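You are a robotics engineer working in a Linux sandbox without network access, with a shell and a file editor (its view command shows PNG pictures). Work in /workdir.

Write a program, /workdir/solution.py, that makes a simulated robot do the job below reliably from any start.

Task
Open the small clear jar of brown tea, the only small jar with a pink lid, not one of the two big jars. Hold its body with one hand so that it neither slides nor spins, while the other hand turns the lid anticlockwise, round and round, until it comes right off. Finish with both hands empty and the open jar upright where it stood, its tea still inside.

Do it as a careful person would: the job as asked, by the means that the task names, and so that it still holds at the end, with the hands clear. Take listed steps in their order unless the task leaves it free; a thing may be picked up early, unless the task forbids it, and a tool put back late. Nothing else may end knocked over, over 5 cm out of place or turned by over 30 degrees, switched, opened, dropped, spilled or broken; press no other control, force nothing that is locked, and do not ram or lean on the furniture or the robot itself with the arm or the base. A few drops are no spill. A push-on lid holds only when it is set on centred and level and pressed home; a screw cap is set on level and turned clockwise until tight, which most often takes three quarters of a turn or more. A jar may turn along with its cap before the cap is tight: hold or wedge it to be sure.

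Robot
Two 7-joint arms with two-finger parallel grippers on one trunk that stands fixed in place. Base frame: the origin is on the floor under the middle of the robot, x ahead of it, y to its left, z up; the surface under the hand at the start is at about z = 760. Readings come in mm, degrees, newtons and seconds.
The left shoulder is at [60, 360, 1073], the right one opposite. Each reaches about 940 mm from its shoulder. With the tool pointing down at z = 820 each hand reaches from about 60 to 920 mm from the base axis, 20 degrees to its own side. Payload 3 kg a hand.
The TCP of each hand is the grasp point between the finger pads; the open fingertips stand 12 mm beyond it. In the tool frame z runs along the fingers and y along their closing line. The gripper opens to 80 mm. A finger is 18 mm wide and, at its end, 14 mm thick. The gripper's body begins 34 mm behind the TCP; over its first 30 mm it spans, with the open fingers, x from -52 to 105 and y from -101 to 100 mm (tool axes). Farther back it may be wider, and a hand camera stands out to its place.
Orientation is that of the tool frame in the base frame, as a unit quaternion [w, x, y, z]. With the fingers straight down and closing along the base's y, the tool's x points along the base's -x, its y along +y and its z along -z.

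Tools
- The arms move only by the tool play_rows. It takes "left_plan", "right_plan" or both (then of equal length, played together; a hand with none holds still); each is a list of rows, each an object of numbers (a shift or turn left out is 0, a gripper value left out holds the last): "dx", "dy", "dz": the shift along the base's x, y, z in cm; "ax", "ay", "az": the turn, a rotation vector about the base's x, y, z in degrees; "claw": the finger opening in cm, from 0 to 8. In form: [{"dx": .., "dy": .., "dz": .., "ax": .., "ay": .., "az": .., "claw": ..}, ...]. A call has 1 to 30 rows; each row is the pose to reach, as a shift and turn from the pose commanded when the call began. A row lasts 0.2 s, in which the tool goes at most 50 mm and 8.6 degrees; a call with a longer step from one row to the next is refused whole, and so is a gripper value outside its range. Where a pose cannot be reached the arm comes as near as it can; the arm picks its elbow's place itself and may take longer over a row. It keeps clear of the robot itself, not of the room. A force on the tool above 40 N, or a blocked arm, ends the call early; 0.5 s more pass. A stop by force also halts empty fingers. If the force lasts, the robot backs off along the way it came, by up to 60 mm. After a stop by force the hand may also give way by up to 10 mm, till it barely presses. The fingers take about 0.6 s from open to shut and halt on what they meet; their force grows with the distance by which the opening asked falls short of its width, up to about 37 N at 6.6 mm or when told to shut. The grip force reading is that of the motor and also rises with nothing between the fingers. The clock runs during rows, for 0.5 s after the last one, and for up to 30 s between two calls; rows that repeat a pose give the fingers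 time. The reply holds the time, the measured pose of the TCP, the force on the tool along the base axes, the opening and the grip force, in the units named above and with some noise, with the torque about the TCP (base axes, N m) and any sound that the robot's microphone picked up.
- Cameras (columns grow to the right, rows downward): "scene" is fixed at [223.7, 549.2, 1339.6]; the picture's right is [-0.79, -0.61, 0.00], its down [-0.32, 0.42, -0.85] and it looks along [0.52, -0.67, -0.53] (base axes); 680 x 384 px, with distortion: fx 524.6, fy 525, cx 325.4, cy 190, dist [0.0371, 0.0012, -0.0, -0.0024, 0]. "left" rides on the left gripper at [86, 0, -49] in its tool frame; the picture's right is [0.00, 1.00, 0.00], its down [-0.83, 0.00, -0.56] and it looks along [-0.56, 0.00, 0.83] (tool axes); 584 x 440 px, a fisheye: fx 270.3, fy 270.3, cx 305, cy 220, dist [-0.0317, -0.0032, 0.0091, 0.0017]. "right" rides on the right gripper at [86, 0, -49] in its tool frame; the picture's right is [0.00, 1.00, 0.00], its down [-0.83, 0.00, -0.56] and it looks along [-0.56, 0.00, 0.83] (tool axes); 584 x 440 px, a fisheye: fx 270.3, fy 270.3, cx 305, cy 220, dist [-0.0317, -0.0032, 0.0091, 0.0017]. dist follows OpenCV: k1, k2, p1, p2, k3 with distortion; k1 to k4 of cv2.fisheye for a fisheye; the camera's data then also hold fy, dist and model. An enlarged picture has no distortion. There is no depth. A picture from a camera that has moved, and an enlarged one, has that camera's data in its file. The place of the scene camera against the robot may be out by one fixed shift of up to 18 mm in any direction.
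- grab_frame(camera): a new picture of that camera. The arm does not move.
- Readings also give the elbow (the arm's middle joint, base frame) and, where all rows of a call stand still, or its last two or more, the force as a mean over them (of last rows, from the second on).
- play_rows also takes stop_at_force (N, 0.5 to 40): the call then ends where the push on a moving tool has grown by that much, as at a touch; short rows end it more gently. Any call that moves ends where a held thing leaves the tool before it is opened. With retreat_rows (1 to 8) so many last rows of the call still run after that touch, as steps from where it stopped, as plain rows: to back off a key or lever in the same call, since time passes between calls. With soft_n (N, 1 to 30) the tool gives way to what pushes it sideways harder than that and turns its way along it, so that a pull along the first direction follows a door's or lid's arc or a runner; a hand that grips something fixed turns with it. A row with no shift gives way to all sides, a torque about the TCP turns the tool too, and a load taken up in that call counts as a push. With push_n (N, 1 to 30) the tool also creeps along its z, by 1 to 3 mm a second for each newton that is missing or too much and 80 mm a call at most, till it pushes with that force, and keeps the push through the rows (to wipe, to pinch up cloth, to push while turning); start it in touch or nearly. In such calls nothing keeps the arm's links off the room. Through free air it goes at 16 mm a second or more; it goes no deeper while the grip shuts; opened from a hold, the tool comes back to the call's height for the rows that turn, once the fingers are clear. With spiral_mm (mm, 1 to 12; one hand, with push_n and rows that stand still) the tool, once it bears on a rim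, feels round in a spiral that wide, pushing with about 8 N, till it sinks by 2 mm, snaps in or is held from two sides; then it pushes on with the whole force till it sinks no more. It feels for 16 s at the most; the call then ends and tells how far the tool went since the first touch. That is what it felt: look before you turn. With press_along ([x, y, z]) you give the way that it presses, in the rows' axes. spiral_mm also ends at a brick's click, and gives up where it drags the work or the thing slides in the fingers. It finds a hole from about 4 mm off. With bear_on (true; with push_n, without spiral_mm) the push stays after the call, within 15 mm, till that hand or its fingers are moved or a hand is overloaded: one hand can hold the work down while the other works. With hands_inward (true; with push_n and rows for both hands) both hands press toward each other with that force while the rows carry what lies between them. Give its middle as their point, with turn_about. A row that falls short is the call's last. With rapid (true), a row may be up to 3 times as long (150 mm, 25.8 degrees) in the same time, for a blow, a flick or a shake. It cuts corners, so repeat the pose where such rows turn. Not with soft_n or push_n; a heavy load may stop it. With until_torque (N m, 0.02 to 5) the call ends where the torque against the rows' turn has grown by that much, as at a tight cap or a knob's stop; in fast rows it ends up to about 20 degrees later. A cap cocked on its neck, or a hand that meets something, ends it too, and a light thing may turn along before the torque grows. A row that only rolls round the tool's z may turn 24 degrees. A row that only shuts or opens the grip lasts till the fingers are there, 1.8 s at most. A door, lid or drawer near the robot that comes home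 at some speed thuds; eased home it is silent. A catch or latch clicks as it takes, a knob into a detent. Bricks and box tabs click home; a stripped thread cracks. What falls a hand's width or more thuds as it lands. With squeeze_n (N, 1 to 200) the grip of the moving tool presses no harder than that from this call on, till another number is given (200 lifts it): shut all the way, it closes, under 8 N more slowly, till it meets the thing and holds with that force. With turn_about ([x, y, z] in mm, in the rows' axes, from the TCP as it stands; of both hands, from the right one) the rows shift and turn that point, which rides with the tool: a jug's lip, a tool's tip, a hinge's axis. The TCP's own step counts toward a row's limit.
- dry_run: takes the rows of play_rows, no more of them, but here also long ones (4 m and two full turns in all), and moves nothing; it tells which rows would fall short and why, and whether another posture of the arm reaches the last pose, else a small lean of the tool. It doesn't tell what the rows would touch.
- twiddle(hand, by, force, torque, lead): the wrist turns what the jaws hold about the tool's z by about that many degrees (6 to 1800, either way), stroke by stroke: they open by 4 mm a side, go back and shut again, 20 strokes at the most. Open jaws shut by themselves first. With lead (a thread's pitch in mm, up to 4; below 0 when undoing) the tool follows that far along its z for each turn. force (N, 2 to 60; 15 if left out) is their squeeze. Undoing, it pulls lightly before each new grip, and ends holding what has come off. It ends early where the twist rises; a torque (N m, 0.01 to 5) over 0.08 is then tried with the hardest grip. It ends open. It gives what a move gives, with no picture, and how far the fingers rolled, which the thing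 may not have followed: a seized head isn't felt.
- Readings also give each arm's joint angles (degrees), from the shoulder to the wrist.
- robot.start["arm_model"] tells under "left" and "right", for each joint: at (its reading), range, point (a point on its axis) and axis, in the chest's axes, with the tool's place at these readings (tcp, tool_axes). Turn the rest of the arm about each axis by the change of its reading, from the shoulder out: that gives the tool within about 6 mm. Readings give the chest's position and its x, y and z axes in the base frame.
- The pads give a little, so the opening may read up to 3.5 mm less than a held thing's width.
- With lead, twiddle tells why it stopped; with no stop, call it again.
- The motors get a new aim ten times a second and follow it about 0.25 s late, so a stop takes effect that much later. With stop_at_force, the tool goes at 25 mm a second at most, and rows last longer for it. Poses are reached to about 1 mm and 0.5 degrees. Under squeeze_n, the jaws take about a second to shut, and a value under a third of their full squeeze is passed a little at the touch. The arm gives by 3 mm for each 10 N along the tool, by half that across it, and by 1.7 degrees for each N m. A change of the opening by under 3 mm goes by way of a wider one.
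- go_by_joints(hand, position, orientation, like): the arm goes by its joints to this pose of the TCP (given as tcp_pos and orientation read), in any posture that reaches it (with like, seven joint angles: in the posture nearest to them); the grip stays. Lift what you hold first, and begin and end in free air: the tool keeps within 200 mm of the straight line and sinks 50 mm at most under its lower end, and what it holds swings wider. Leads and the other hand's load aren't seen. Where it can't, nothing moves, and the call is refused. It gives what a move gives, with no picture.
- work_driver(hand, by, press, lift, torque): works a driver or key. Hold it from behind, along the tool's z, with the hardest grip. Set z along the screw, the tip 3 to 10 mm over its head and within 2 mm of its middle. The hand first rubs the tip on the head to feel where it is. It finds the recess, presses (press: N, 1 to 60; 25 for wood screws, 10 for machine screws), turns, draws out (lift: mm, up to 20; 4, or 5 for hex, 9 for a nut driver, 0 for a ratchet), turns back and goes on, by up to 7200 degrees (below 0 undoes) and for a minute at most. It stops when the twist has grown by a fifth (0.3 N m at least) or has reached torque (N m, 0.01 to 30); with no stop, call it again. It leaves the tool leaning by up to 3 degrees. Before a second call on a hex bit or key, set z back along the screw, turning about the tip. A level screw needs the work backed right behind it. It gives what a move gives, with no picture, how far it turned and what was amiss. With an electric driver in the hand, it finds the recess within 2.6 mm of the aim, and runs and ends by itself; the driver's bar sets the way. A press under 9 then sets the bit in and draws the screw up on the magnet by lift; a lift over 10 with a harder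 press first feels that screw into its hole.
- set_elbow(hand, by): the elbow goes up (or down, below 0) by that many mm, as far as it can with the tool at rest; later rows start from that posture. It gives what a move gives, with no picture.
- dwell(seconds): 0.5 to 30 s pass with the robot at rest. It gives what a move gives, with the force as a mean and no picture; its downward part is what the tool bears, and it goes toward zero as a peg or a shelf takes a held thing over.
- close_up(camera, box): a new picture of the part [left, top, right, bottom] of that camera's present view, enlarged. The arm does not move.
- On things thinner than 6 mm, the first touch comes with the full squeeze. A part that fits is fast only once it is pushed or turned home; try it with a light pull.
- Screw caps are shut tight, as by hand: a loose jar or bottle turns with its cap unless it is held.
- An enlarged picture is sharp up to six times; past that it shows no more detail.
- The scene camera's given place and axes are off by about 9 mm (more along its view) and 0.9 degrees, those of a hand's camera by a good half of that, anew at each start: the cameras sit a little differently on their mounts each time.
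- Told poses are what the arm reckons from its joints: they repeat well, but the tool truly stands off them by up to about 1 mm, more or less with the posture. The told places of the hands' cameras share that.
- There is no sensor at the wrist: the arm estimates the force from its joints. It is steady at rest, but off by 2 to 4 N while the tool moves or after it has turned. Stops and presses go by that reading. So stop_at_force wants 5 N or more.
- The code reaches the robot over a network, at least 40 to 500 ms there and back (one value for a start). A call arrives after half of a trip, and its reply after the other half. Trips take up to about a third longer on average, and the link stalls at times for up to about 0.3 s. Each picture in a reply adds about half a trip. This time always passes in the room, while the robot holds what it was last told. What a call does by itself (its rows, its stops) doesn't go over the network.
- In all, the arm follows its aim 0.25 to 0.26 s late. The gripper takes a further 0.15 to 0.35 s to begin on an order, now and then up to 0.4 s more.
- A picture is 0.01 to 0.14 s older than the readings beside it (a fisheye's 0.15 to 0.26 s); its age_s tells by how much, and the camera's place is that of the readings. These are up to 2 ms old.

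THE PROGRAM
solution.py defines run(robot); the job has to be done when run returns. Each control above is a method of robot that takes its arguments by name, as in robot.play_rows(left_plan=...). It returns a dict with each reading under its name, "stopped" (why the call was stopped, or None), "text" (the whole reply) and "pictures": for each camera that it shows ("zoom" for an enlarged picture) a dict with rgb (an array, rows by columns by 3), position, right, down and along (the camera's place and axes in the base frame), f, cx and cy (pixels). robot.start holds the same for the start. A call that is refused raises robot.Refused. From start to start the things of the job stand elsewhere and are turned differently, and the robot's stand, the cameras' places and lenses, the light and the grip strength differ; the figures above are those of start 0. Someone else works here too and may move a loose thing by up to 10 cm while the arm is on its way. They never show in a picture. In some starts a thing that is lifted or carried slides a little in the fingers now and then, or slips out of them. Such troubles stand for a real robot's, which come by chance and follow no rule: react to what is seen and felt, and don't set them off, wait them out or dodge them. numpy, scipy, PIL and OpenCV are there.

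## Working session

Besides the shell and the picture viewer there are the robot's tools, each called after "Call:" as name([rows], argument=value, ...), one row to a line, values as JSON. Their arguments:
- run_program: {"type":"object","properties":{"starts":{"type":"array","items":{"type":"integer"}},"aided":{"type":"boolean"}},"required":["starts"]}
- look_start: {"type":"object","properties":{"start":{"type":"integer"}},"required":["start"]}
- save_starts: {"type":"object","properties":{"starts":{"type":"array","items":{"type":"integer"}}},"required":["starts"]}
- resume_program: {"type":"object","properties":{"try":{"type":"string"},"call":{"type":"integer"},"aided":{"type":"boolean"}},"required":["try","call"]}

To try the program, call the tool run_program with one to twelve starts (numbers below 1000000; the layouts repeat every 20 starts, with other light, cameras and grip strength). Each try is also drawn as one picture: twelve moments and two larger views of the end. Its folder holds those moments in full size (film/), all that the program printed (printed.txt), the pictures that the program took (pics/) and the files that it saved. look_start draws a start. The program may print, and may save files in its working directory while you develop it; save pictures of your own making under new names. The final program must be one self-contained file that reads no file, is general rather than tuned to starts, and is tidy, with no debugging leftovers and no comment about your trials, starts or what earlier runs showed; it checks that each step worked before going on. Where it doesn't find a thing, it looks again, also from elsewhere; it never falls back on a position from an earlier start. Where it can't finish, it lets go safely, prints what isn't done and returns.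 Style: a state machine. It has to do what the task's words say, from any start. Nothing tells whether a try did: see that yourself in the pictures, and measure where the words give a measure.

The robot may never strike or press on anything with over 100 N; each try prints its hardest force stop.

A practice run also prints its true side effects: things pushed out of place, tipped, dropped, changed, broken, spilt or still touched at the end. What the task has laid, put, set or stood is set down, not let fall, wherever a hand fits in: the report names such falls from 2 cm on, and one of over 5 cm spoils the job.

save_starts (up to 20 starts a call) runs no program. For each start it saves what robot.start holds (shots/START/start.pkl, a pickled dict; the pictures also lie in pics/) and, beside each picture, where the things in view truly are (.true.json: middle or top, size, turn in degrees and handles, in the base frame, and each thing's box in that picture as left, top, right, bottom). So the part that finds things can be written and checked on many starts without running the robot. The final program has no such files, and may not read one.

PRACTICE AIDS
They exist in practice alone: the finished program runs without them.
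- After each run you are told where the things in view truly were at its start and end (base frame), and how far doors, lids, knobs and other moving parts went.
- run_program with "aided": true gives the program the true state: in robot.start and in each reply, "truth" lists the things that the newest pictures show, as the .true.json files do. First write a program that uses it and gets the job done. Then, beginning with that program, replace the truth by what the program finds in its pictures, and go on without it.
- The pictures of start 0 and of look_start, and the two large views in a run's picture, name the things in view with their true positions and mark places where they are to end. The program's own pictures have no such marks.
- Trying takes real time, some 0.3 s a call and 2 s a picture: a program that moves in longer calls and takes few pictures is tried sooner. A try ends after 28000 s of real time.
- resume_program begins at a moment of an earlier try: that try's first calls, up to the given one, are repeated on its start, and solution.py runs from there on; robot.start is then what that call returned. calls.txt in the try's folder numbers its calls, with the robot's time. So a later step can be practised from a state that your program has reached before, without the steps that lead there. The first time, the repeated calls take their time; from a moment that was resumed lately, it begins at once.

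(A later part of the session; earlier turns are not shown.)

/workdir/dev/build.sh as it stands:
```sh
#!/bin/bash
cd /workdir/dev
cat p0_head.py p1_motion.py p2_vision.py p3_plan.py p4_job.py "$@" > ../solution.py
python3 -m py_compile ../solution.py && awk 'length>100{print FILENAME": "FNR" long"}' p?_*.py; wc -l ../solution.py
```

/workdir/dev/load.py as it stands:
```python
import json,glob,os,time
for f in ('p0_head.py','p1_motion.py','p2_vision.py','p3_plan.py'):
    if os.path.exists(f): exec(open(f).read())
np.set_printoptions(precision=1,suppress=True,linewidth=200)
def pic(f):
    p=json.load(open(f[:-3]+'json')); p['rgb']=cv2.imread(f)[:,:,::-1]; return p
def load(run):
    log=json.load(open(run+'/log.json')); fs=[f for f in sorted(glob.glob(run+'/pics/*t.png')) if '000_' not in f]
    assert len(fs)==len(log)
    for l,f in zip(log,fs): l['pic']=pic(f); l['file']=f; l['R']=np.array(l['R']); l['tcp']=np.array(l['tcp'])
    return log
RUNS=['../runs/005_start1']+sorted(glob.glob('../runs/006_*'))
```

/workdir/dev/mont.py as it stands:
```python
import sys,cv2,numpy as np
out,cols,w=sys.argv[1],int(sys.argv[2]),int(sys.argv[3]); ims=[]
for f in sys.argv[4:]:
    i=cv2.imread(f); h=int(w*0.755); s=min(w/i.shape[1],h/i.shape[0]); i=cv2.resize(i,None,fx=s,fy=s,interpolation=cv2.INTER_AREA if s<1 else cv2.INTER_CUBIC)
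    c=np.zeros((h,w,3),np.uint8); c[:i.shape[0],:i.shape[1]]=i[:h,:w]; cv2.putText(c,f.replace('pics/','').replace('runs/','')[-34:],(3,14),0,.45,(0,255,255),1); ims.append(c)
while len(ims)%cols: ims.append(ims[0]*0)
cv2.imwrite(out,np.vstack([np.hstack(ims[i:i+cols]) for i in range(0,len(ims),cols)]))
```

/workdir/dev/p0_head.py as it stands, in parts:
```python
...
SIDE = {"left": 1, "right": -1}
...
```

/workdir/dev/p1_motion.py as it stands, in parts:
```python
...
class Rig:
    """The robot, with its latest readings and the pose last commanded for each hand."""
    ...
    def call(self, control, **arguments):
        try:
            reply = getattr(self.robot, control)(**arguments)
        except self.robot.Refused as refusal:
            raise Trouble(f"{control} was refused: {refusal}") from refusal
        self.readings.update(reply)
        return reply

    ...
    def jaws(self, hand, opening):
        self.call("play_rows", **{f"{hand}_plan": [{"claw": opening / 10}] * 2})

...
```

Call:
run_program(starts=[4,3,7,17], aided=true)

```text
start 4: the program ran to its end; ended at 179 s after 90 calls; force stops 0; side effects: none; picture: runs/015_start4/film.png
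truly, at the start (base frame, mm): filled brown tea jar middle [595.0, 13.0, 812.0], turned 104.0 degrees; tongs middle [611.0, 305.0, 775.0], turned -90.0 degrees; small screw lid middle [595.0, 13.0, 860.0], turned 104.0 degrees; dial middle [600.0, -250.0, 808.0], turned to 0.0 degrees (shut 0.0, open 355.0); kitchen timer middle [600.0, -250.0, 777.0], turned -90.0 degrees; open packing jar middle [825.0, -165.0, 812.0], turned -75.0 degrees; small screw lid middle [760.0, -90.0, 767.0], turned -90.0 degrees; stalk tray middle [966.0, 314.0, 782.0], turned -90.0 degrees
truly, at the end (base frame, mm): filled brown tea jar middle [595.0, 12.0, 812.0], turned 104.0 degrees; small screw lid middle [703.0, 32.0, 767.0], turned 14.0 degrees; small screw lid middle [760.0, -90.0, 767.0], turned -90.0 degrees; open packing jar middle [825.0, -165.0, 812.0], turned -75.0 degrees; syrup pump middle [1003.0, -80.0, 924.0], slid to -0.0 (shut 0.0, open 13.0); scale tare button middle [921.0, 85.0, 777.0], slid to -0.0 (shut 0.0, open 2.0); dial middle [600.0, -250.0, 808.0], turned to 0.0 degrees (shut 0.0, open 355.0); scale power button middle [943.0, 85.0, 777.0], slid to -0.0 (shut 0.0, open 2.0); kitchen timer middle [600.0, -250.0, 777.0], turned -90.0 degrees; tongs middle [611.0, 305.0, 775.0], turned -90.0 degrees; syrup bottle middle [1020.0, -80.0, 826.0], turned -90.0 degrees; filter bag pack middle [1031.0, 112.0, 797.0]; weighing tub middle [1033.0, 112.0, 803.0], turned -92.0 degrees; kitchen scale middle [1009.0, 100.0, 770.0], turned -90.0 degrees; stalk end middle [752.0, 348.0, 761.0], turned 60.0 degrees; wide funnel middle [940.0, -235.0, 798.0], turned -90.0 degrees
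truly, parts that move: dial turns from 0 (shut) to 355 (open) degrees: 0 at the start, 0 to 0 on the way, 0 at the end; syrup pump slides from 0 (shut) to 13 (open) mm: -0 at the start, -0 to -0 on the way, -0 at the end; scale tare button slides from 0 (shut) to 2 (open) mm: -0 at the start, -0 to -0 on the way, -0 at the end; scale power button slides from 0 (shut) to 2 (open) mm: -0 at the start, -0 to -0 on the way, -0 at the end
[594.7  13.  866.9] right 10.0 [722.5  65.9]
DROP at 110
LAY: injected drop
Done: lid taken off, lid laid down, jar left standing.

start 3: the program ran to its end; ended at 167 s after 90 calls; force stops 0; side effects: none; picture: runs/015_start3/film.png
truly, at the start (base frame, mm): filled brown tea jar middle [552.0, -40.0, 812.0], turned 16.0 degrees; dial middle [550.0, -200.0, 808.0], turned to 0.0 degrees (shut 0.0, open 355.0); small screw lid middle [552.0, -40.0, 860.0], turned 16.0 degrees; kitchen timer middle [550.0, -200.0, 777.0], turned -90.0 degrees; tongs middle [561.0, 355.0, 775.0], turned -90.0 degrees; scale tare button middle [871.0, 136.0, 777.0], slid to -0.0 (shut 0.0, open 2.0); scale power button middle [893.0, 136.0, 777.0], slid to -0.0 (shut 0.0, open 2.0); small screw lid middle [710.0, -40.0, 767.0], turned -90.0 degrees; tea scoop middle [795.0, -300.0, 777.0], turned -8.0 degrees; syrup pump middle [953.0, -30.0, 924.0], slid to -0.0 (shut 0.0, open 13.0); open packing jar middle [775.0, -115.0, 812.0], turned -75.0 degrees; filter bag pack middle [981.0, 162.0, 797.0]; stalk tray middle [916.0, 365.0, 782.0], turned -90.0 degrees; weighing tub middle [983.0, 162.0, 803.0], turned -92.0 degrees; kitchen scale middle [959.0, 150.0, 770.0], turned -90.0 degrees; batch card middle [735.0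, -550.0, 761.0], turned -87.0 degrees
truly, at the end (base frame, mm): filled brown tea jar middle [552.0, -40.0, 812.0], turned 15.0 degrees; dial middle [550.0, -200.0, 808.0], turned to 0.0 degrees (shut 0.0, open 355.0); small screw lid middle [659.0, -57.0, 777.0], turned -120.0 degrees; small screw lid middle [710.0, -40.0, 767.0], turned -90.0 degrees; kitchen timer middle [550.0, -200.0, 777.0], turned -90.0 degrees; open packing jar middle [775.0, -115.0, 812.0], turned -75.0 degrees; syrup pump middle [953.0, -30.0, 924.0], slid to -0.0 (shut 0.0, open 13.0); wide funnel middle [890.0, -185.0, 798.0], turned -90.0 degrees; tea scoop middle [795.0, -300.0, 777.0], turned -8.0 degrees; scale tare button middle [871.0, 136.0, 777.0], slid to -0.0 (shut 0.0, open 2.0)
truly, parts that move: dial turns from 0 (shut) to 355 (open) degrees: 0 at the start, 0 to 0 on the way, 0 at the end; scale tare button slides from 0 (shut) to 2 (open) mm: -0 at the start, -0 to -0 on the way, -0 at the end; scale power button slides from 0 (shut) to 2 (open) mm: -0 at the start, -0 to -0 on the way, -0 at the end; syrup pump slides from 0 (shut) to 13 (open) mm: -0 at the start, -0 to -0 on the way, -0 at the end
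[551.7 -40.2 867. ] left -10.0 [ 489.2 -394.7]
DROP at 20
LAY: injected drop
Done: lid taken off, lid laid down, jar left standing.

start 7: the program ran to its end; ended at 222 s after 116 calls; force stops 0; side effects: none; picture: runs/015_start7/film.png
truly, at the start (base frame, mm): filled brown tea jar middle [498.0, 176.0, 812.0], turned -80.0 degrees; tongs middle [611.0, 305.0, 775.0], turned -90.0 degrees; small screw lid middle [498.0, 176.0, 860.0], turned -80.0 degrees; small screw lid middle [760.0, -90.0, 767.0], turned -90.0 degrees; dial middle [600.0, -250.0, 808.0], turned to 0.0 degrees (shut 0.0, open 355.0); kitchen timer middle [600.0, -250.0, 777.0], turned -90.0 degrees; open packing jar middle [825.0, -165.0, 812.0], turned -75.0 degrees
truly, at the end (base frame, mm): filled brown tea jar middle [502.0, 176.0, 812.0], turned -57.0 degrees; small screw lid middle [664.0, 67.0, 767.0], turned -163.0 degrees; leaf crumb middle [800.0, 170.0, 761.0], turned -80.0 degrees; small screw lid middle [760.0, -90.0, 767.0], turned -90.0 degrees; tongs middle [611.0, 305.0, 775.0], turned -90.0 degrees; scale tare button middle [921.0, 85.0, 777.0], slid to -0.0 (shut 0.0, open 2.0); open packing jar middle [825.0, -165.0, 812.0], turned -75.0 degrees; syrup pump middle [1003.0, -80.0, 924.0], slid to -0.0 (shut 0.0, open 13.0); scale power button middle [943.0, 85.0, 777.0], slid to -0.0 (shut 0.0, open 2.0); dial middle [600.0, -250.0, 808.0], turned to 0.0 degrees (shut 0.0, open 355.0); stalk end middle [752.0, 348.0, 761.0], turned 60.0 degrees; kitchen timer middle [600.0, -250.0, 777.0], turned -90.0 degrees; filter bag pack middle [1031.0, 112.0, 797.0]; kitchen scale middle [1009.0, 100.0, 770.0], turned -90.0 degrees; weighing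 tub middle [1033.0, 112.0, 803.0], turned -92.0 degrees; syrup bottle middle [1020.0, -80.0, 826.0], turned -90.0 degrees
truly, parts that move: dial turns from 0 (shut) to 355 (open) degrees: 0 at the start, 0 to 0 on the way, 0 at the end; scale tare button slides from 0 (shut) to 2 (open) mm: -0 at the start, -0 to -0 on the way, -0 at the end; syrup pump slides from 0 (shut) to 13 (open) mm: -0 at the start, -0 to -0 on the way, -0 at the end; scale power button slides from 0 (shut) to 2 (open) mm: -0 at the start, -0 to -0 on the way, -0 at the end
[498.2 176.4 866.9] right 10.0 [669.4  69.5]
DROP at 0
LAY: injected drop
Done: lid taken off, lid laid down, jar left standing.

start 17: the program ran to its end; ended at 170 s after 90 calls; force stops 0; side effects: none; picture: runs/015_start17/film.png
truly, at the start (base frame, mm): filled brown tea jar middle [579.0, 1.0, 812.0], turned 178.0 degrees; tongs middle [611.0, 255.0, 775.0], turned -90.0 degrees; dial middle [600.0, -300.0, 808.0], turned to 0.0 degrees (shut 0.0, open 355.0); kitchen timer middle [600.0, -300.0, 777.0], turned -90.0 degrees; small screw lid middle [579.0, 1.0, 860.0], turned 178.0 degrees; stalk end middle [752.0, 298.0, 761.0], turned 60.0 degrees; open packing jar middle [825.0, -215.0, 812.0], turned -75.0 degrees; small screw lid middle [760.0, -140.0, 767.0], turned -90.0 degrees; tea scoop middle [845.0, -400.0, 777.0], turned -8.0 degrees
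truly, at the end (base frame, mm): filled brown tea jar middle [579.0, 1.0, 812.0], turned 178.0 degrees; small screw lid middle [699.0, -35.0, 767.0], turned 60.0 degrees; small screw lid middle [760.0, -140.0, 767.0], turned -90.0 degrees; leaf crumb middle [800.0, 120.0, 761.0], turned -80.0 degrees; tongs middle [611.0, 255.0, 775.0], turned -90.0 degrees; dial middle [600.0, -300.0, 808.0], turned to 0.0 degrees (shut 0.0, open 355.0); leaf crumb middle [765.0, 220.0, 761.0], turned 30.0 degrees; open packing jar middle [825.0, -215.0, 812.0], turned -75.0 degrees; kitchen timer middle [600.0, -300.0, 777.0], turned -90.0 degrees; stalk end middle [752.0, 298.0, 761.0], turned 60.0 degrees
truly, parts that move: dial turns from 0 (shut) to 355 (open) degrees: 0 at the start, 0 to 0 on the way, 0 at the end; syrup pump slides from 0 (shut) to 13 (open) mm: -0 at the start, -0 to -0 on the way, -0 at the end; scale tare button slides from 0 (shut) to 2 (open) mm: -0 at the start, -0 to -0 on the way, -0 at the end; scale power button slides from 0 (shut) to 2 (open) mm: -0 at the start, -0 to -0 on the way, -0 at the end
[579.2   0.5 867.1] right -0.0 [714.2  30.5]
DROP at 8
LAY: injected drop
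Done: lid taken off, lid laid down, jar left standing.
```

```bash
cd /workdir/dev; grep -n -A1 '^==' ../runs/015_start7/trace.txt | grep -v '^--' | cut -c1-60 | paste - - | tail -12; python3 - <<'EOF'
exec(open('load.py').read())
log=load('../runs/015_start7'); L=[l for l in log[11:] if l['hand']=='right']
print([(l['tag'],l['n']) for l in L]); os.system('python3 mont.py /tmp/a.jpg 3 500 '+' '.join(l['file'] for l in L))
EOF
```

```text
83:== hold	84-35 71.8 play_rows {'right_plan': (2, {'claw': 0.0})} 
87:== reach	88-36 75.6 go_by_joints {'hand': 'left'} 
101:== unscrew	102-41 87.2 play_rows {'left_plan': (5, {'az': -30.0})} 
186:== lift	187-69 144.3 play_rows {'left_plan': (17, {'dz': 3.77}), 'st
199:== find_lid	200-73 150.9 play_rows {'left_plan': (2, {'claw': 8.0})} 
207:== reach	208-76 154.3 go_by_joints {'hand': 'left'} 
221:== unscrew	222-81 165.8 play_rows {'left_plan': (5, {'az': -30.0})} 
234:== lift	235-85 176.7 play_rows {'left_plan': (17, {'dz': 3.77}), 'st
238:== lay	239-86 178.4 play_rows {'left_plan': (5, {'dx': 2.46, 'dy': 
279:== find_lid	280-99 201.0 play_rows {'left_plan': (2, {'claw': 8.0})} 
288:== release	289-103 206.2 play_rows {'right_plan': (2, {'claw': 8.0})} 
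320:== withdraw	321-114 217.5 play_rows {'left_plan': (2, {'claw': 8.0})} 
[('approach', 30), ('approach', 32), ('approach', 34), ('find_lid', 75), ('find_lid', 101), ('release', 113)]
```

View /tmp/a.jpg

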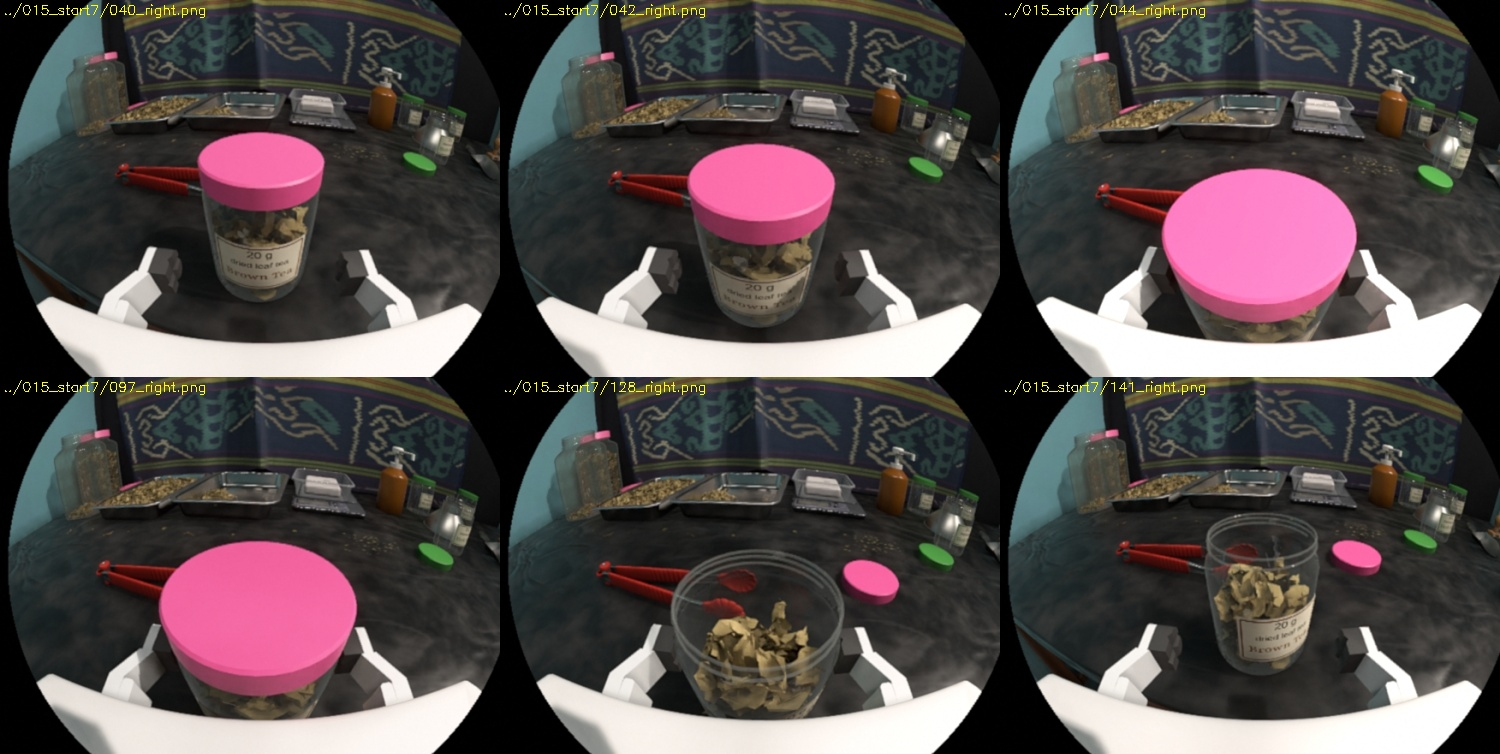

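```bash
cd /workdir/dev; sed -n '211,237p' ../runs/015_start7/trace.txt | sed -E 's/ \[[^]]*\]$//; s/, /,/g' | cut -c1-200; cat > e5.py <<'EOF'

def run(robot):
    np.set_printoptions(precision=2,suppress=True,linewidth=200)
    rig=Rig(robot); h='left'
    def tr(tag):
        R=dict(rig.readings)
        o=rig.call('grab_frame',camera='right')
        print(tag,[(R[x+'_ft_force'],R[x+'_torque'][2],R[x+'_gripper_width']) for x in SIDE],[(t['centre'],t['yaw'],t['tilt']) for t in o['truth'] if 'yaw' in t and np.hypot(t['centre'][0]-498,t['centre'][1]-176)<30])
    tr('start'); rig.jaws(h,0); tr('shut')
    for i in range(6):
        rig.call('play_rows',left_plan=[{'az':5},{'az':10,'dz':.011}]); tr(i)
EOF
./build.sh e5.py
```

```text
77 160.7 play_rows {'left_plan': (6,{'dz': -14.0}),'stop_at_force': 12.0} 
       l [497.4,177.0,910.2] [-1.4,-0.4,-0.7] [0.02,-0.14,-0.01] 79.5 0.1
       r [490.2,175.4,833.3] [0.5,0.0,-0.3] [-0.09,0.07,0.14] 75.3 38.9
78 None grab_frame {'camera': 'left'} 
79 162.7 play_rows {'left_plan': (2,{'dx': -0.01,'dy': 0.05,'dz': -2.24}),'stop_at_force': 12.0} 
       l [497.5,177.6,888.2] [1.9,0.2,-0.8] [-0.08,0.28,0.21] 79.5 0.0
       r [490.2,175.4,833.3] [0.1,-0.3,-0.5] [-0.07,0.06,0.14] 75.3 39.4
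80 164.3 play_rows {'left_plan': (2,{'dz': -1.9}),'stop_at_force': 12.0} 
       l [497.7,177.6,869.0] [-0.8,-1.0,0.4] [0.16,-0.19,0.02] 79.5 0.0
       r [490.2,175.4,833.3] [0.0,-0.1,-0.4] [-0.08,0.01,0.08] 75.3 38.8
== unscrew
81 165.8 play_rows {'left_plan': (5,{'az': -30.0})} 
       l [497.7,177.4,869.1] [0.1,-1.6,0.3] [0.32,0.08,0.01] 79.5 0.0
       r [490.2,175.4,833.3] [0.0,0.1,-0.5] [-0.05,-0.01,0.04] 75.3 39.3
82 167.7 play_rows {'left_plan': (2,{'claw': 0.0})} 
       l [497.7,177.9,868.1] [-0.6,0.0,0.3] [0.23,0.04,-0.06] 75.0 39.0
       r [490.2,175.2,833.4] [0.3,-1.7,-0.1] [0.01,0.07,0.14] 75.3 38.8
83 171.1 play_rows {'left_plan': (14,{'dz': 0.07,'az': 60.0})} 
       l [499.3,179.4,869.4] [5.1,8.6,-0.4] [0.41,-0.42,-2.16] 74.4 36.3
       r [487.1,174.3,833.5] [-4.9,-10.2,4.1] [0.09,-0.21,2.15] 75.0 39.0
84 172.7 play_rows {'left_plan': (5,{'dz': 0.3})} 
       l [499.6,178.8,872.1] [3.8,3.6,-2.0] [0.21,0.01,-0.26] 74.4 36.2
       r [488.2,174.4,833.8] [-4.1,-4.4,0.7] [0.06,-0.18,0.01] 74.7 38.8
== lift
85 176.7 play_rows {'left_plan': (17,{'dz': 3.77}),'stop_at_force': 7.0} 
       l [497.4,177.3,909.7] [1.5,0.3,0.5] [0.12,-0.07,0.05] 74.1 36.5
       r [490.4,175.1,833.5] [1.0,1.4,1.5] [-0.18,0.08,-0.03] 74.7 39.0
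1025 ../solution.py
```

Call:
resume_program(try="runs/015_start7", call=81, aided=true)

```text
start 7: the program ran to its end; ended at 175 s after 15 calls; force stops 0; side effects: pack is still touched; pack/cap is still touched; picture: runs/016_start7/film.png
truly, at the start (base frame, mm): filled brown tea jar middle [498.0, 176.0, 812.0], turned -80.0 degrees; tongs middle [611.0, 305.0, 775.0], turned -90.0 degrees; small screw lid middle [498.0, 176.0, 860.0], turned -80.0 degrees; small screw lid middle [760.0, -90.0, 767.0], turned -90.0 degrees; dial middle [600.0, -250.0, 808.0], turned to 0.0 degrees (shut 0.0, open 355.0); kitchen timer middle [600.0, -250.0, 777.0], turned -90.0 degrees; open packing jar middle [825.0, -165.0, 812.0], turned -75.0 degrees
truly, at the end (base frame, mm): filled brown tea jar middle [501.0, 178.0, 813.0], turned -51.0 degrees; small screw lid middle [500.0, 178.0, 864.0], turned -138.0 degrees; tongs middle [611.0, 305.0, 775.0], turned -90.0 degrees; stalk end middle [752.0, 348.0, 761.0], turned 60.0 degrees; small screw lid middle [760.0, -90.0, 767.0], turned -90.0 degrees; dial middle [600.0, -250.0, 808.0], turned to 0.0 degrees (shut 0.0, open 355.0); scale tare button middle [921.0, 85.0, 777.0], slid to -0.0 (shut 0.0, open 2.0); kitchen timer middle [600.0, -250.0, 777.0], turned -90.0 degrees
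truly, parts that move: dial turns from 0 (shut) to 355 (open) degrees: 0 at the start, 0 to 0 on the way, 0 at the end; scale tare button slides from 0 (shut) to 2 (open) mm: -0 at the start, -0 to -0 on the way, -0 at the end
start [([0.1, -1.6, 0.3], 0.01, 79.5), ([0.0, 0.1, -0.5], 0.04, 75.3)] [([498.0, 177.0, 813.0], -80.0, 0), ([498.0, 177.0, 863.0], -170.0, 0)]
shut [([-1.2, 0.2, 0.4], 0.0, 75.0), ([-0.2, -1.2, 0.0], -0.01, 75.3)] [([498.0, 177.0, 813.0], -80.0, 0), ([498.0, 176.0, 863.0], -170.0, 0)]
0 [([1.2, 4.2, -0.5], -1.2, 75.0), ([-1.4, -4.1, 0.2], 1.26, 75.3)] [([498.0, 177.0, 813.0], -75.0, 0), ([498.0, 177.0, 864.0], -162.0, 0)]
1 [([4.0, 3.6, 1.1], -0.98, 75.0), ([-4.0, -4.1, 1.7], 0.7, 73.2)] [([500.0, 177.0, 813.0], -64.0, 1), ([500.0, 177.0, 864.0], -151.0, 1)]
2 [([1.9, 4.7, -1.2], -1.32, 74.7), ([-1.6, -4.6, 3.0], 1.17, 73.2)] [([499.0, 177.0, 813.0], -60.0, 1), ([498.0, 177.0, 864.0], -147.0, 1)]
3 [([1.5, 4.4, -1.0], -1.52, 73.2), ([-1.2, -3.8, 2.4], 1.31, 73.2)] [([499.0, 178.0, 813.0], -60.0, 1), ([498.0, 177.0, 864.0], -147.0, 1)]
4 [([1.4, 3.7, -0.9], -1.79, 73.2), ([-0.5, -3.3, 1.0], 1.67, 74.4)] [([499.0, 178.0, 813.0], -53.0, 0), ([499.0, 177.0, 864.0], -141.0, 0)]
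5 [([-5.5, -2.7, 0.2], -1.91, 74.4), ([5.2, 1.2, 0.5], 1.84, 74.7)] [([501.0, 178.0, 813.0], -51.0, 1), ([500.0, 178.0, 864.0], -138.0, 1)]
```

```bash
cd /workdir/dev; cat > e5.py <<'EOF'

def run(robot):
    rig=Rig(robot); out=[]
    for i in range(16):
        o=rig.call('play_rows',right_plan=[{'az':.5 if i<12 else 3}]*2); out.append((o['right_torque'][2],o['left_torque'][2]))
    print(out)
EOF
./build.sh e5.py; grep -A7 '== unscrew' ../runs/008_start8/trace.txt | cut -c1-110
```

```text
1020 ../solution.py
== unscrew
41 95.4 play_rows {'right_plan': (5, {'az': -30.0})} 
       l [660.8, 13.9, 833.2] [0.2, 0.7, -0.9] [0.03, -0.09, 0.05] 73.4 33.0 [45.5, 46.2, -6.0, 111.1, -135.9,
       r [668.9, 14.1, 865.8] [-0.8, -1.6, 0.5] [0.08, -0.06, 0.02] 80.1 0.1 [34.9, 42.8, -4.1, 86.1, 3.7, 51.
42 97.4 play_rows {'right_plan': (2, {'claw': 0.0})} 
       l [660.7, 14.0, 833.2] [0.0, 0.3, -0.9] [0.02, -0.05, 0.04] 73.4 32.6 [45.5, 46.2, -6.0, 111.1, -135.9,
       r [668.9, 14.2, 865.8] [-0.9, -1.6, 0.8] [0.11, -0.1, 0.06] 73.1 33.0 [34.9, 42.8, -4.1, 86.1, 3.7, 51.
43 101.1 play_rows {'right_plan': (14, {'dz': 0.07, 'az': 60.0})} 
```

Call:
resume_program(try="runs/008_start8", call=42, aided=true)

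```text
start 8: the program ran to its end; ended at 116 s after 16 calls; force stops 0; side effects: pack is still touched; pack/cap is still touched; picture: runs/017_start8/film.png
truly, at the start (base frame, mm): filled brown tea jar middle [669.0, 14.0, 812.0], turned -13.0 degrees; dial middle [550.0, -300.0, 808.0], turned to 0.0 degrees (shut 0.0, open 355.0); tongs middle [561.0, 255.0, 775.0], turned -90.0 degrees; kitchen timer middle [550.0, -300.0, 777.0], turned -90.0 degrees; open packing jar middle [775.0, -215.0, 812.0], turned -75.0 degrees; small screw lid middle [710.0, -140.0, 767.0], turned -90.0 degrees; small screw lid middle [669.0, 14.0, 860.0], turned -13.0 degrees; tea scoop middle [795.0, -400.0, 777.0], turned -8.0 degrees; wide funnel middle [890.0, -285.0, 798.0], turned -90.0 degrees; syrup pump middle [953.0, -130.0, 924.0], slid to -0.0 (shut 0.0, open 13.0); syrup bottle middle [970.0, -130.0, 826.0], turned -90.0 degrees; small screw lid middle [1015.0, -250.0, 860.0], turned -75.0 degrees; empty capped jar middle [1015.0, -250.0, 812.0], turned -75.0 degrees
truly, at the end (base frame, mm): filled brown tea jar middle [669.0, 14.0, 812.0], turned -13.0 degrees; small screw lid middle [669.0, 14.0, 860.0], turned 4.0 degrees; leaf crumb middle [750.0, 120.0, 761.0], turned -80.0 degrees; small screw lid middle [710.0, -140.0, 767.0], turned -90.0 degrees; scale tare button middle [871.0, 35.0, 777.0], slid to -0.0 (shut 0.0, open 2.0); open packing jar middle [775.0, -215.0, 812.0], turned -75.0 degrees; tongs middle [561.0, 255.0, 775.0], turned -90.0 degrees; stalk end middle [702.0, 298.0, 761.0], turned 60.0 degrees; kitchen scale middle [959.0, 50.0, 770.0], turned -90.0 degrees; filter bag pack middle [981.0, 62.0,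 797.0]; weighing tub middle [983.0, 62.0, 803.0], turned -92.0 degrees; dial middle [550.0, -300.0, 808.0], turned to 0.0 degrees (shut 0.0, open 355.0); syrup bottle middle [970.0, -130.0, 826.0], turned -90.0 degrees; kitchen timer middle [550.0, -300.0, 777.0], turned -90.0 degrees; leaf crumb middle [722.0, 360.0, 761.0], turned -40.0 degrees; stalk tray middle [916.0, 264.0, 782.0], turned -90.0 degrees
truly, parts that move: dial turns from 0 (shut) to 355 (open) degrees: 0 at the start, 0 to 0 on the way, 0 at the end; syrup pump slides from 0 (shut) to 13 (open) mm: -0 at the start, -0 to -0 on the way, -0 at the end; scale tare button slides from 0 (shut) to 2 (open) mm: -0 at the start, -0 to -0 on the way, -0 at the end
[(-0.15, 0.09), (-0.12, 0.04), (-0.57, 0.44), (-0.67, 0.8), (-0.58, 0.44), (-0.56, 0.67), (-0.69, 0.58), (-0.54, 0.67), (-0.69, 0.62), (-0.52, 0.66), (-0.5, 0.53), (-0.63, 0.53), (-0.66, 0.6), (-0.73, 0.59), (-0.32, 0.36), (-0.34, 0.38)]
```

```bash
cd /workdir/dev; python3 - <<'EOF'
import glob,re,numpy as np
for f in sorted(glob.glob('../runs/00[78]*/trace.txt')+glob.glob('../runs/014*/trace.txt')):
    L=open(f).read().split('\n'); out=[]; tq=[]; w=[]
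    num=lambda l:np.array(re.findall(r'-?\d+\.\d+',l),float)
    for i,l in enumerate(L):
        if "{'dz': 0.3})" in l:
            t=1 if 'left_plan' in l else 2; h=3-t
            out.append(round((num(L[i+t])[2]-num(L[i+h])[2])-(num(L[i-3+t])[2]-num(L[i-3+h])[2]),1))
            tq.append(abs(num(L[i-3+t])[8]-num(L[i-6+t])[8])); w+=[num(L[i+t])[9],num(L[i+h])[9]]; g=num(L[i+h])[10]
    if out: print(f[8:-10],*out,'| dtq %.2f w %.1f-%.1f grip %.0f'%(max(tq),min(w),max(w),g))
EOF
```

```text
007_start0 -0.1 -0.3 0.3 -0.1 3.0 | dtq 0.17 w 72.8-73.2 grip 37
008_start1 -0.0 0.2 0.1 0.0 3.6 | dtq 0.22 w 73.2-73.6 grip 40
008_start10 0.2 0.3 0.0 -0.1 3.0 | dtq 0.16 w 72.8-73.2 grip 41
008_start2 0.1 0.0 0.1 0.1 3.1 | dtq 0.22 w 73.7-74.1 grip 32
008_start3 0.0 0.2 0.1 -0.2 2.9 | dtq 0.18 w 74.7-75.0 grip 32
008_start4 -0.1 -0.2 -0.5 -0.1 3.0 | dtq 0.12 w 72.8-73.2 grip 38
008_start5 0.1 -0.1 -0.1 0.5 2.9 | dtq 0.18 w 72.7-73.1 grip 40
008_start6 -0.4 -0.1 0.0 0.1 3.3 | dtq 0.25 w 73.7-73.9 grip 28
008_start7 -0.1 -0.2 0.2 0.1 3.5 | dtq 0.27 w 74.7-75.3 grip 39
008_start8 -0.3 -0.2 -0.1 -0.1 2.6 | dtq 0.15 w 72.8-73.4 grip 33
008_start9 0.2 0.1 0.1 0.2 2.8 | dtq 0.30 w 73.9-74.5 grip 40
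014_start11 -0.1 -0.1 0.1 0.1 2.6 | dtq 0.16 w 73.5-73.5 grip 34
014_start12 0.2 0.0 0.2 0.2 2.9 | dtq 0.22 w 73.5-73.7 grip 28
014_start13 -0.3 -0.3 -0.1 -0.0 2.8 | dtq 0.13 w 73.8-74.2 grip 28
014_start14 0.1 -0.0 -0.4 0.2 3.0 | dtq 0.20 w 73.4-73.8 grip 45
014_start15 -0.3 0.4 -0.4 0.3 3.0 | dtq 0.25 w 72.5-73.1 grip 42
014_start16 0.0 0.4 0.4 0.4 3.1 | dtq 0.19 w 73.4-73.9 grip 31
014_start17 -0.3 -0.3 0.4 -0.2 3.0 | dtq 0.20 w 74.8-75.1 grip 32
014_start18 0.1 0.5 0.2 -0.1 2.9 | dtq 0.21 w 74.9-75.2 grip 26
```

```bash
cd /workdir/dev && cat build.sh && wc -l p*.py && cat p0_head.py p1_motion.py
```

```text
#!/bin/bash
cd /workdir/dev
cat p0_head.py p1_motion.py p2_vision.py p3_plan.py p4_job.py "$@" > ../solution.py
python3 -m py_compile ../solution.py && awk 'length>100{print FILENAME": "FNR" long"}' p?_*.py; wc -l ../solution.py
   47 p0_head.py
  203 p1_motion.py
  196 p2_vision.py
  218 p3_plan.py
  350 p4_job.py
 1014 total
"""Open the small tea jar with the pink lid.

One hand grips the body from the side. The other unscrews the lid from above in
short anticlockwise strokes and lays it on a free patch of the table. The jar is
only 4 mm narrower than the open jaws, so each hand camera is first calibrated
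on the lid itself. Lengths are in mm and angles in degrees, in the base frame.
"""
import copy
from dataclasses import dataclass
from enum import Enum, auto
from typing import NamedTuple

import cv2
import numpy as np
from scipy import ndimage
from scipy.optimize import least_squares
from scipy.spatial.transform import Rotation

SIDE = {"left": 1, "right": -1}
OTHER = {"left": "right", "right": "left"}
UP = np.array([0.0, 0.0, 1.0])

TABLE_Z = 760.0
JAR_RADIUS = 37.5           # of body and lid alike
JAR_HEIGHT = 107.0          # to the top of the shut lid
LID_HEIGHT = 14.5
LID_BEVEL = 1.5
THREAD_PITCH = 4.0
GRIPPED_WIDTH = 73.0        # what the opening reads on the body or the lid
OPEN_WIDTH = 80.0

# Heights of a TCP over the table.
HOLD_HEIGHT = 73.0
CARRY_HEIGHT = 150.0        # the lid in the fingers is clear of the jar's top
HOVER_HEIGHT = 185.0        # all of a hand is clear of the jar's top
SWING_HEIGHT = 290.0        # the same, however the hand turns
LOOK_HEIGHT = 360.0

HOLD_BACK = 7.5             # the holder's TCP stops short of the jar's axis, to spare its palm
HOLD_LEAN = 2.0             # leans the holder's camera away from the turning hand
STAND_OFF = 65.0            # where the holder comes down, behind the jar's axis
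HALF_STROKE = 30.0          # more would bring the turning hand near the holder's camera
TEST_PULL = 3.0             # a few newtons while the thread holds
GUARD_FORCE = 12.0
TOUCH_FORCE = 7.0
MAX_STROKES = 10            # before the lid is looked at again
MAX_TROUBLES = 8


class Trouble(Exception):
    """A step did not work."""


# ------------------------------------------------------------------ geometry

def unit(vectors):
    return vectors / (np.linalg.norm(vectors, axis=-1, keepdims=True) + 1e-12)


def skew(vector):
    x, y, z = vector
    return np.array([[0, -z, y], [z, 0, -x], [-y, x, 0]])


def turn(axis, degrees):
    cross, angle = skew(axis), np.radians(degrees)
    return np.eye(3) + np.sin(angle) * cross + (1 - np.cos(angle)) * cross @ cross


def turn_between(start, end):
    """Rotation vector, in degrees, that takes one set of axes to another."""
    return np.degrees(Rotation.from_matrix(end @ start.T).as_rotvec())


def pointing_down(camera_heading):
    """Tool axes with the fingers down and the camera standing out toward that heading."""
    return turn(UP, camera_heading) @ np.diag([1.0, -1.0, -1.0])


def pointing_level(heading):
    """Tool axes with the fingers toward that heading and the camera on top, leaning back."""
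    return pointing_down(heading) @ turn([0, 1, 0], 90 + HOLD_LEAN)


def above(point, height):
    """The point at that height over the table, straight above or below the given one."""
    return np.array([point[0], point[1], TABLE_Z + height])


def distance(point, other):
    """How far apart two points are, seen from above."""
    return np.linalg.norm(point[:2] - other[:2])


class Arm:
    """Kinematics of one arm, from the model that the robot reports."""

    def __init__(self, start, hand):
        model = start["arm_model"][hand]
        chest, origin = np.array(start["chest axes"]).T, np.array(start["chest position"])
        self.rest = np.array(model["at"])
        self.low, self.high = np.array(model["range"]).T
        self.points = np.array(model["point"]) @ chest.T + origin
        self.hinges = unit(np.array(model["axis"]) @ chest.T)
        self.tcp = chest @ model["tcp"] + origin
        self.tool = chest @ np.array(model["tool_axes"]).T

    def forward(self, angles):
        """TCP, tool axes, and a point on and the axis of each joint."""
        rotation, shift, points, hinges = np.eye(3), np.zeros(3), [], []
        for point, hinge, change in zip(self.points, self.hinges, angles - self.rest):
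            points.append(rotation @ point + shift)
            hinges.append(rotation @ hinge)
            step = turn(hinge, change)
            shift = shift + rotation @ (point - step @ point)
            rotation = rotation @ step
        return rotation @ self.tcp + shift, rotation @ self.tool, np.array(points), np.array(hinges)

    def solve(self, position, axes, seed):
        """Joint angles near the seed that reach the pose, or None."""
        angles = np.array(seed, float)
        middle, half = (self.high + self.low) / 2, (self.high - self.low) / 2
        for comfort in [0.3] * 30 + [0.0] * 8:
            tcp, tool, points, hinges = self.forward(angles)
            error = np.r_[(position - tcp) / 300, np.radians(turn_between(tool, axes))]
            jacobian = np.vstack([np.cross(hinges, tcp - points).T / 300, hinges.T])
            inverse = jacobian.T @ np.linalg.inv(jacobian @ jacobian.T + 1e-3 * np.eye(6))
            off_limits = -comfort * ((angles - middle) / half) ** 7
            step = inverse @ error + (np.eye(7) - inverse @ jacobian) @ off_limits
            step /= max(1.0, np.abs(step).max() / 0.3)
            angles = np.clip(angles + np.degrees(step), self.low, self.high)
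        return angles if np.linalg.norm(error) < 3e-3 else None

    def elbow_up(self, hand, position, axes):
        """The posture with the elbow up and the wrist above the tool, or None."""
        reach = position - 200 * axes[:, 2] - self.points[0]
        bearing = np.degrees(np.arctan2(reach[1], reach[0]))
        level = abs(axes[2, 2]) < 0.5
        facing = axes[:, 2] if level else axes[:, 0]
        inward = -SIDE[hand]
        twist = inward * (np.degrees(np.arctan2(facing[1], facing[0])) - bearing)
        if level:
            wrist = [100 * np.sign(np.sin(np.radians(twist))), 85, 0]
        else:
            wrist = [0, 55, 135 - (twist - 45) % 360]
        return self.solve(position, axes, [inward * bearing, 25, 0, 120] + wrist)

    def joint_margin(self, angles):
        return np.minimum(angles - self.low, self.high - angles).min()

    def skeleton(self, angles):
        """Points along the links, from the shoulder to the back of the wrist."""
        tcp, tool, points, _ = self.forward(angles)
        corners = np.vstack([points[1:5], tcp - 207 * tool[:, 2]])
        return np.vstack([np.linspace(a, b, 12) for a, b in zip(corners, corners[1:])])


# ------------------------------------------------------------------ moving

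class Rig:
    """The robot, with its latest readings and the pose last commanded for each hand."""

    def __init__(self, robot):
        self.robot = robot
        self.readings = dict(robot.start)
        self.arms = {hand: Arm(robot.start, hand) for hand in SIDE}
        self.aim = {hand: self.pose(hand) for hand in SIDE}

    def call(self, control, **arguments):
        try:
            reply = getattr(self.robot, control)(**arguments)
        except self.robot.Refused as refusal:
            raise Trouble(f"{control} was refused: {refusal}") from refusal
        self.readings.update(reply)
        return reply

    def pose(self, hand):
        quaternion = np.roll(self.readings[f"{hand}_orientation"], -1)
        return self.position(hand), Rotation.from_quat(quaternion).as_matrix()

    def position(self, hand):
        return np.array(self.readings[f"{hand}_tcp_pos"], float)

    def force(self, hand):
        return np.array(self.readings[f"{hand}_ft_force"], float)

    def opening(self, hand):
        return self.readings[f"{hand}_gripper_width"]

    def holds(self, hand):
        """Whether the jaws are shut on something as wide as the jar or its lid."""
        return abs(self.opening(hand) - GRIPPED_WIDTH) < 4

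    def is_level(self, hand):
        return abs(self.aim[hand][1][2, 2]) < 0.7

    def view(self, camera):
        return View(self.call("grab_frame", camera=camera)["pictures"][camera])

    def jaws(self, hand, opening):
        self.call("play_rows", **{f"{hand}_plan": [{"claw": opening / 10}] * 2})

    def try_move(self, hand, position, axes=None, step=30.0, roll=8.0, **options):
        """Go straight to the pose and settle. Returns None, or why the hand isn't there."""
        start, start_axes = self.aim[hand]
        axes = start_axes if axes is None else axes
        shift, rotation = position - start, turn_between(start_axes, axes)
        if np.allclose([shift, rotation], 0, atol=0.01):
            return None
        count = int(max(np.linalg.norm(shift) / step, np.linalg.norm(rotation) / roll)) + 1
        per_row = np.r_[shift / 10, rotation] / count
        while count:
            length = min(count, 28)
            count -= length
            rows = [dict(zip(("dx", "dy", "dz", "ax", "ay", "az"), (per_row * k).tolist()))
                    for k in [*range(1, length + 1), length]]
            stopped = self.call("play_rows", **{f"{hand}_plan": rows}, **options)["stopped"]
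            if stopped:
                break
        return self.arrived(hand, position, axes, stopped)

    def arrived(self, hand, position, axes, stopped):
        reached, reached_axes = self.pose(hand)
        if not stopped and (np.linalg.norm(reached - position) > 6
                            or np.linalg.norm(turn_between(reached_axes, axes)) > 6):
            stopped = "it fell short"
        self.aim[hand] = (reached, reached_axes) if stopped else (position, axes)
        return stopped

    def move(self, hand, position, axes=None, **options):
        stopped = self.try_move(hand, position, axes, **options)
        if stopped:
            raise Trouble(f"the {hand} hand did not arrive: {stopped}")

    def feel(self, hand, position, axes=None):
        """Move slowly, giving up at a touch."""
        self.move(hand, position, axes, stop_at_force=GUARD_FORCE)

    def swing(self, hand, position, axes, angles=None):
        """Go by the joints, high above the things, into the given or the elbow-up posture."""
        if angles is None:
            angles = self.arms[hand].elbow_up(hand, position, axes)
        if angles is None:
            raise Trouble(f"the {hand} hand cannot reach {np.round(position)}")
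        quaternion = np.roll(Rotation.from_matrix(axes).as_quat(), 1)
        reply = self.call("go_by_joints", hand=hand, position=position.tolist(),
                          orientation=quaternion.tolist(), like=angles.tolist())
        stopped = self.arrived(hand, position, axes, reply["stopped"])
        if stopped:
            raise Trouble(f"the {hand} hand did not arrive: {stopped}")
```

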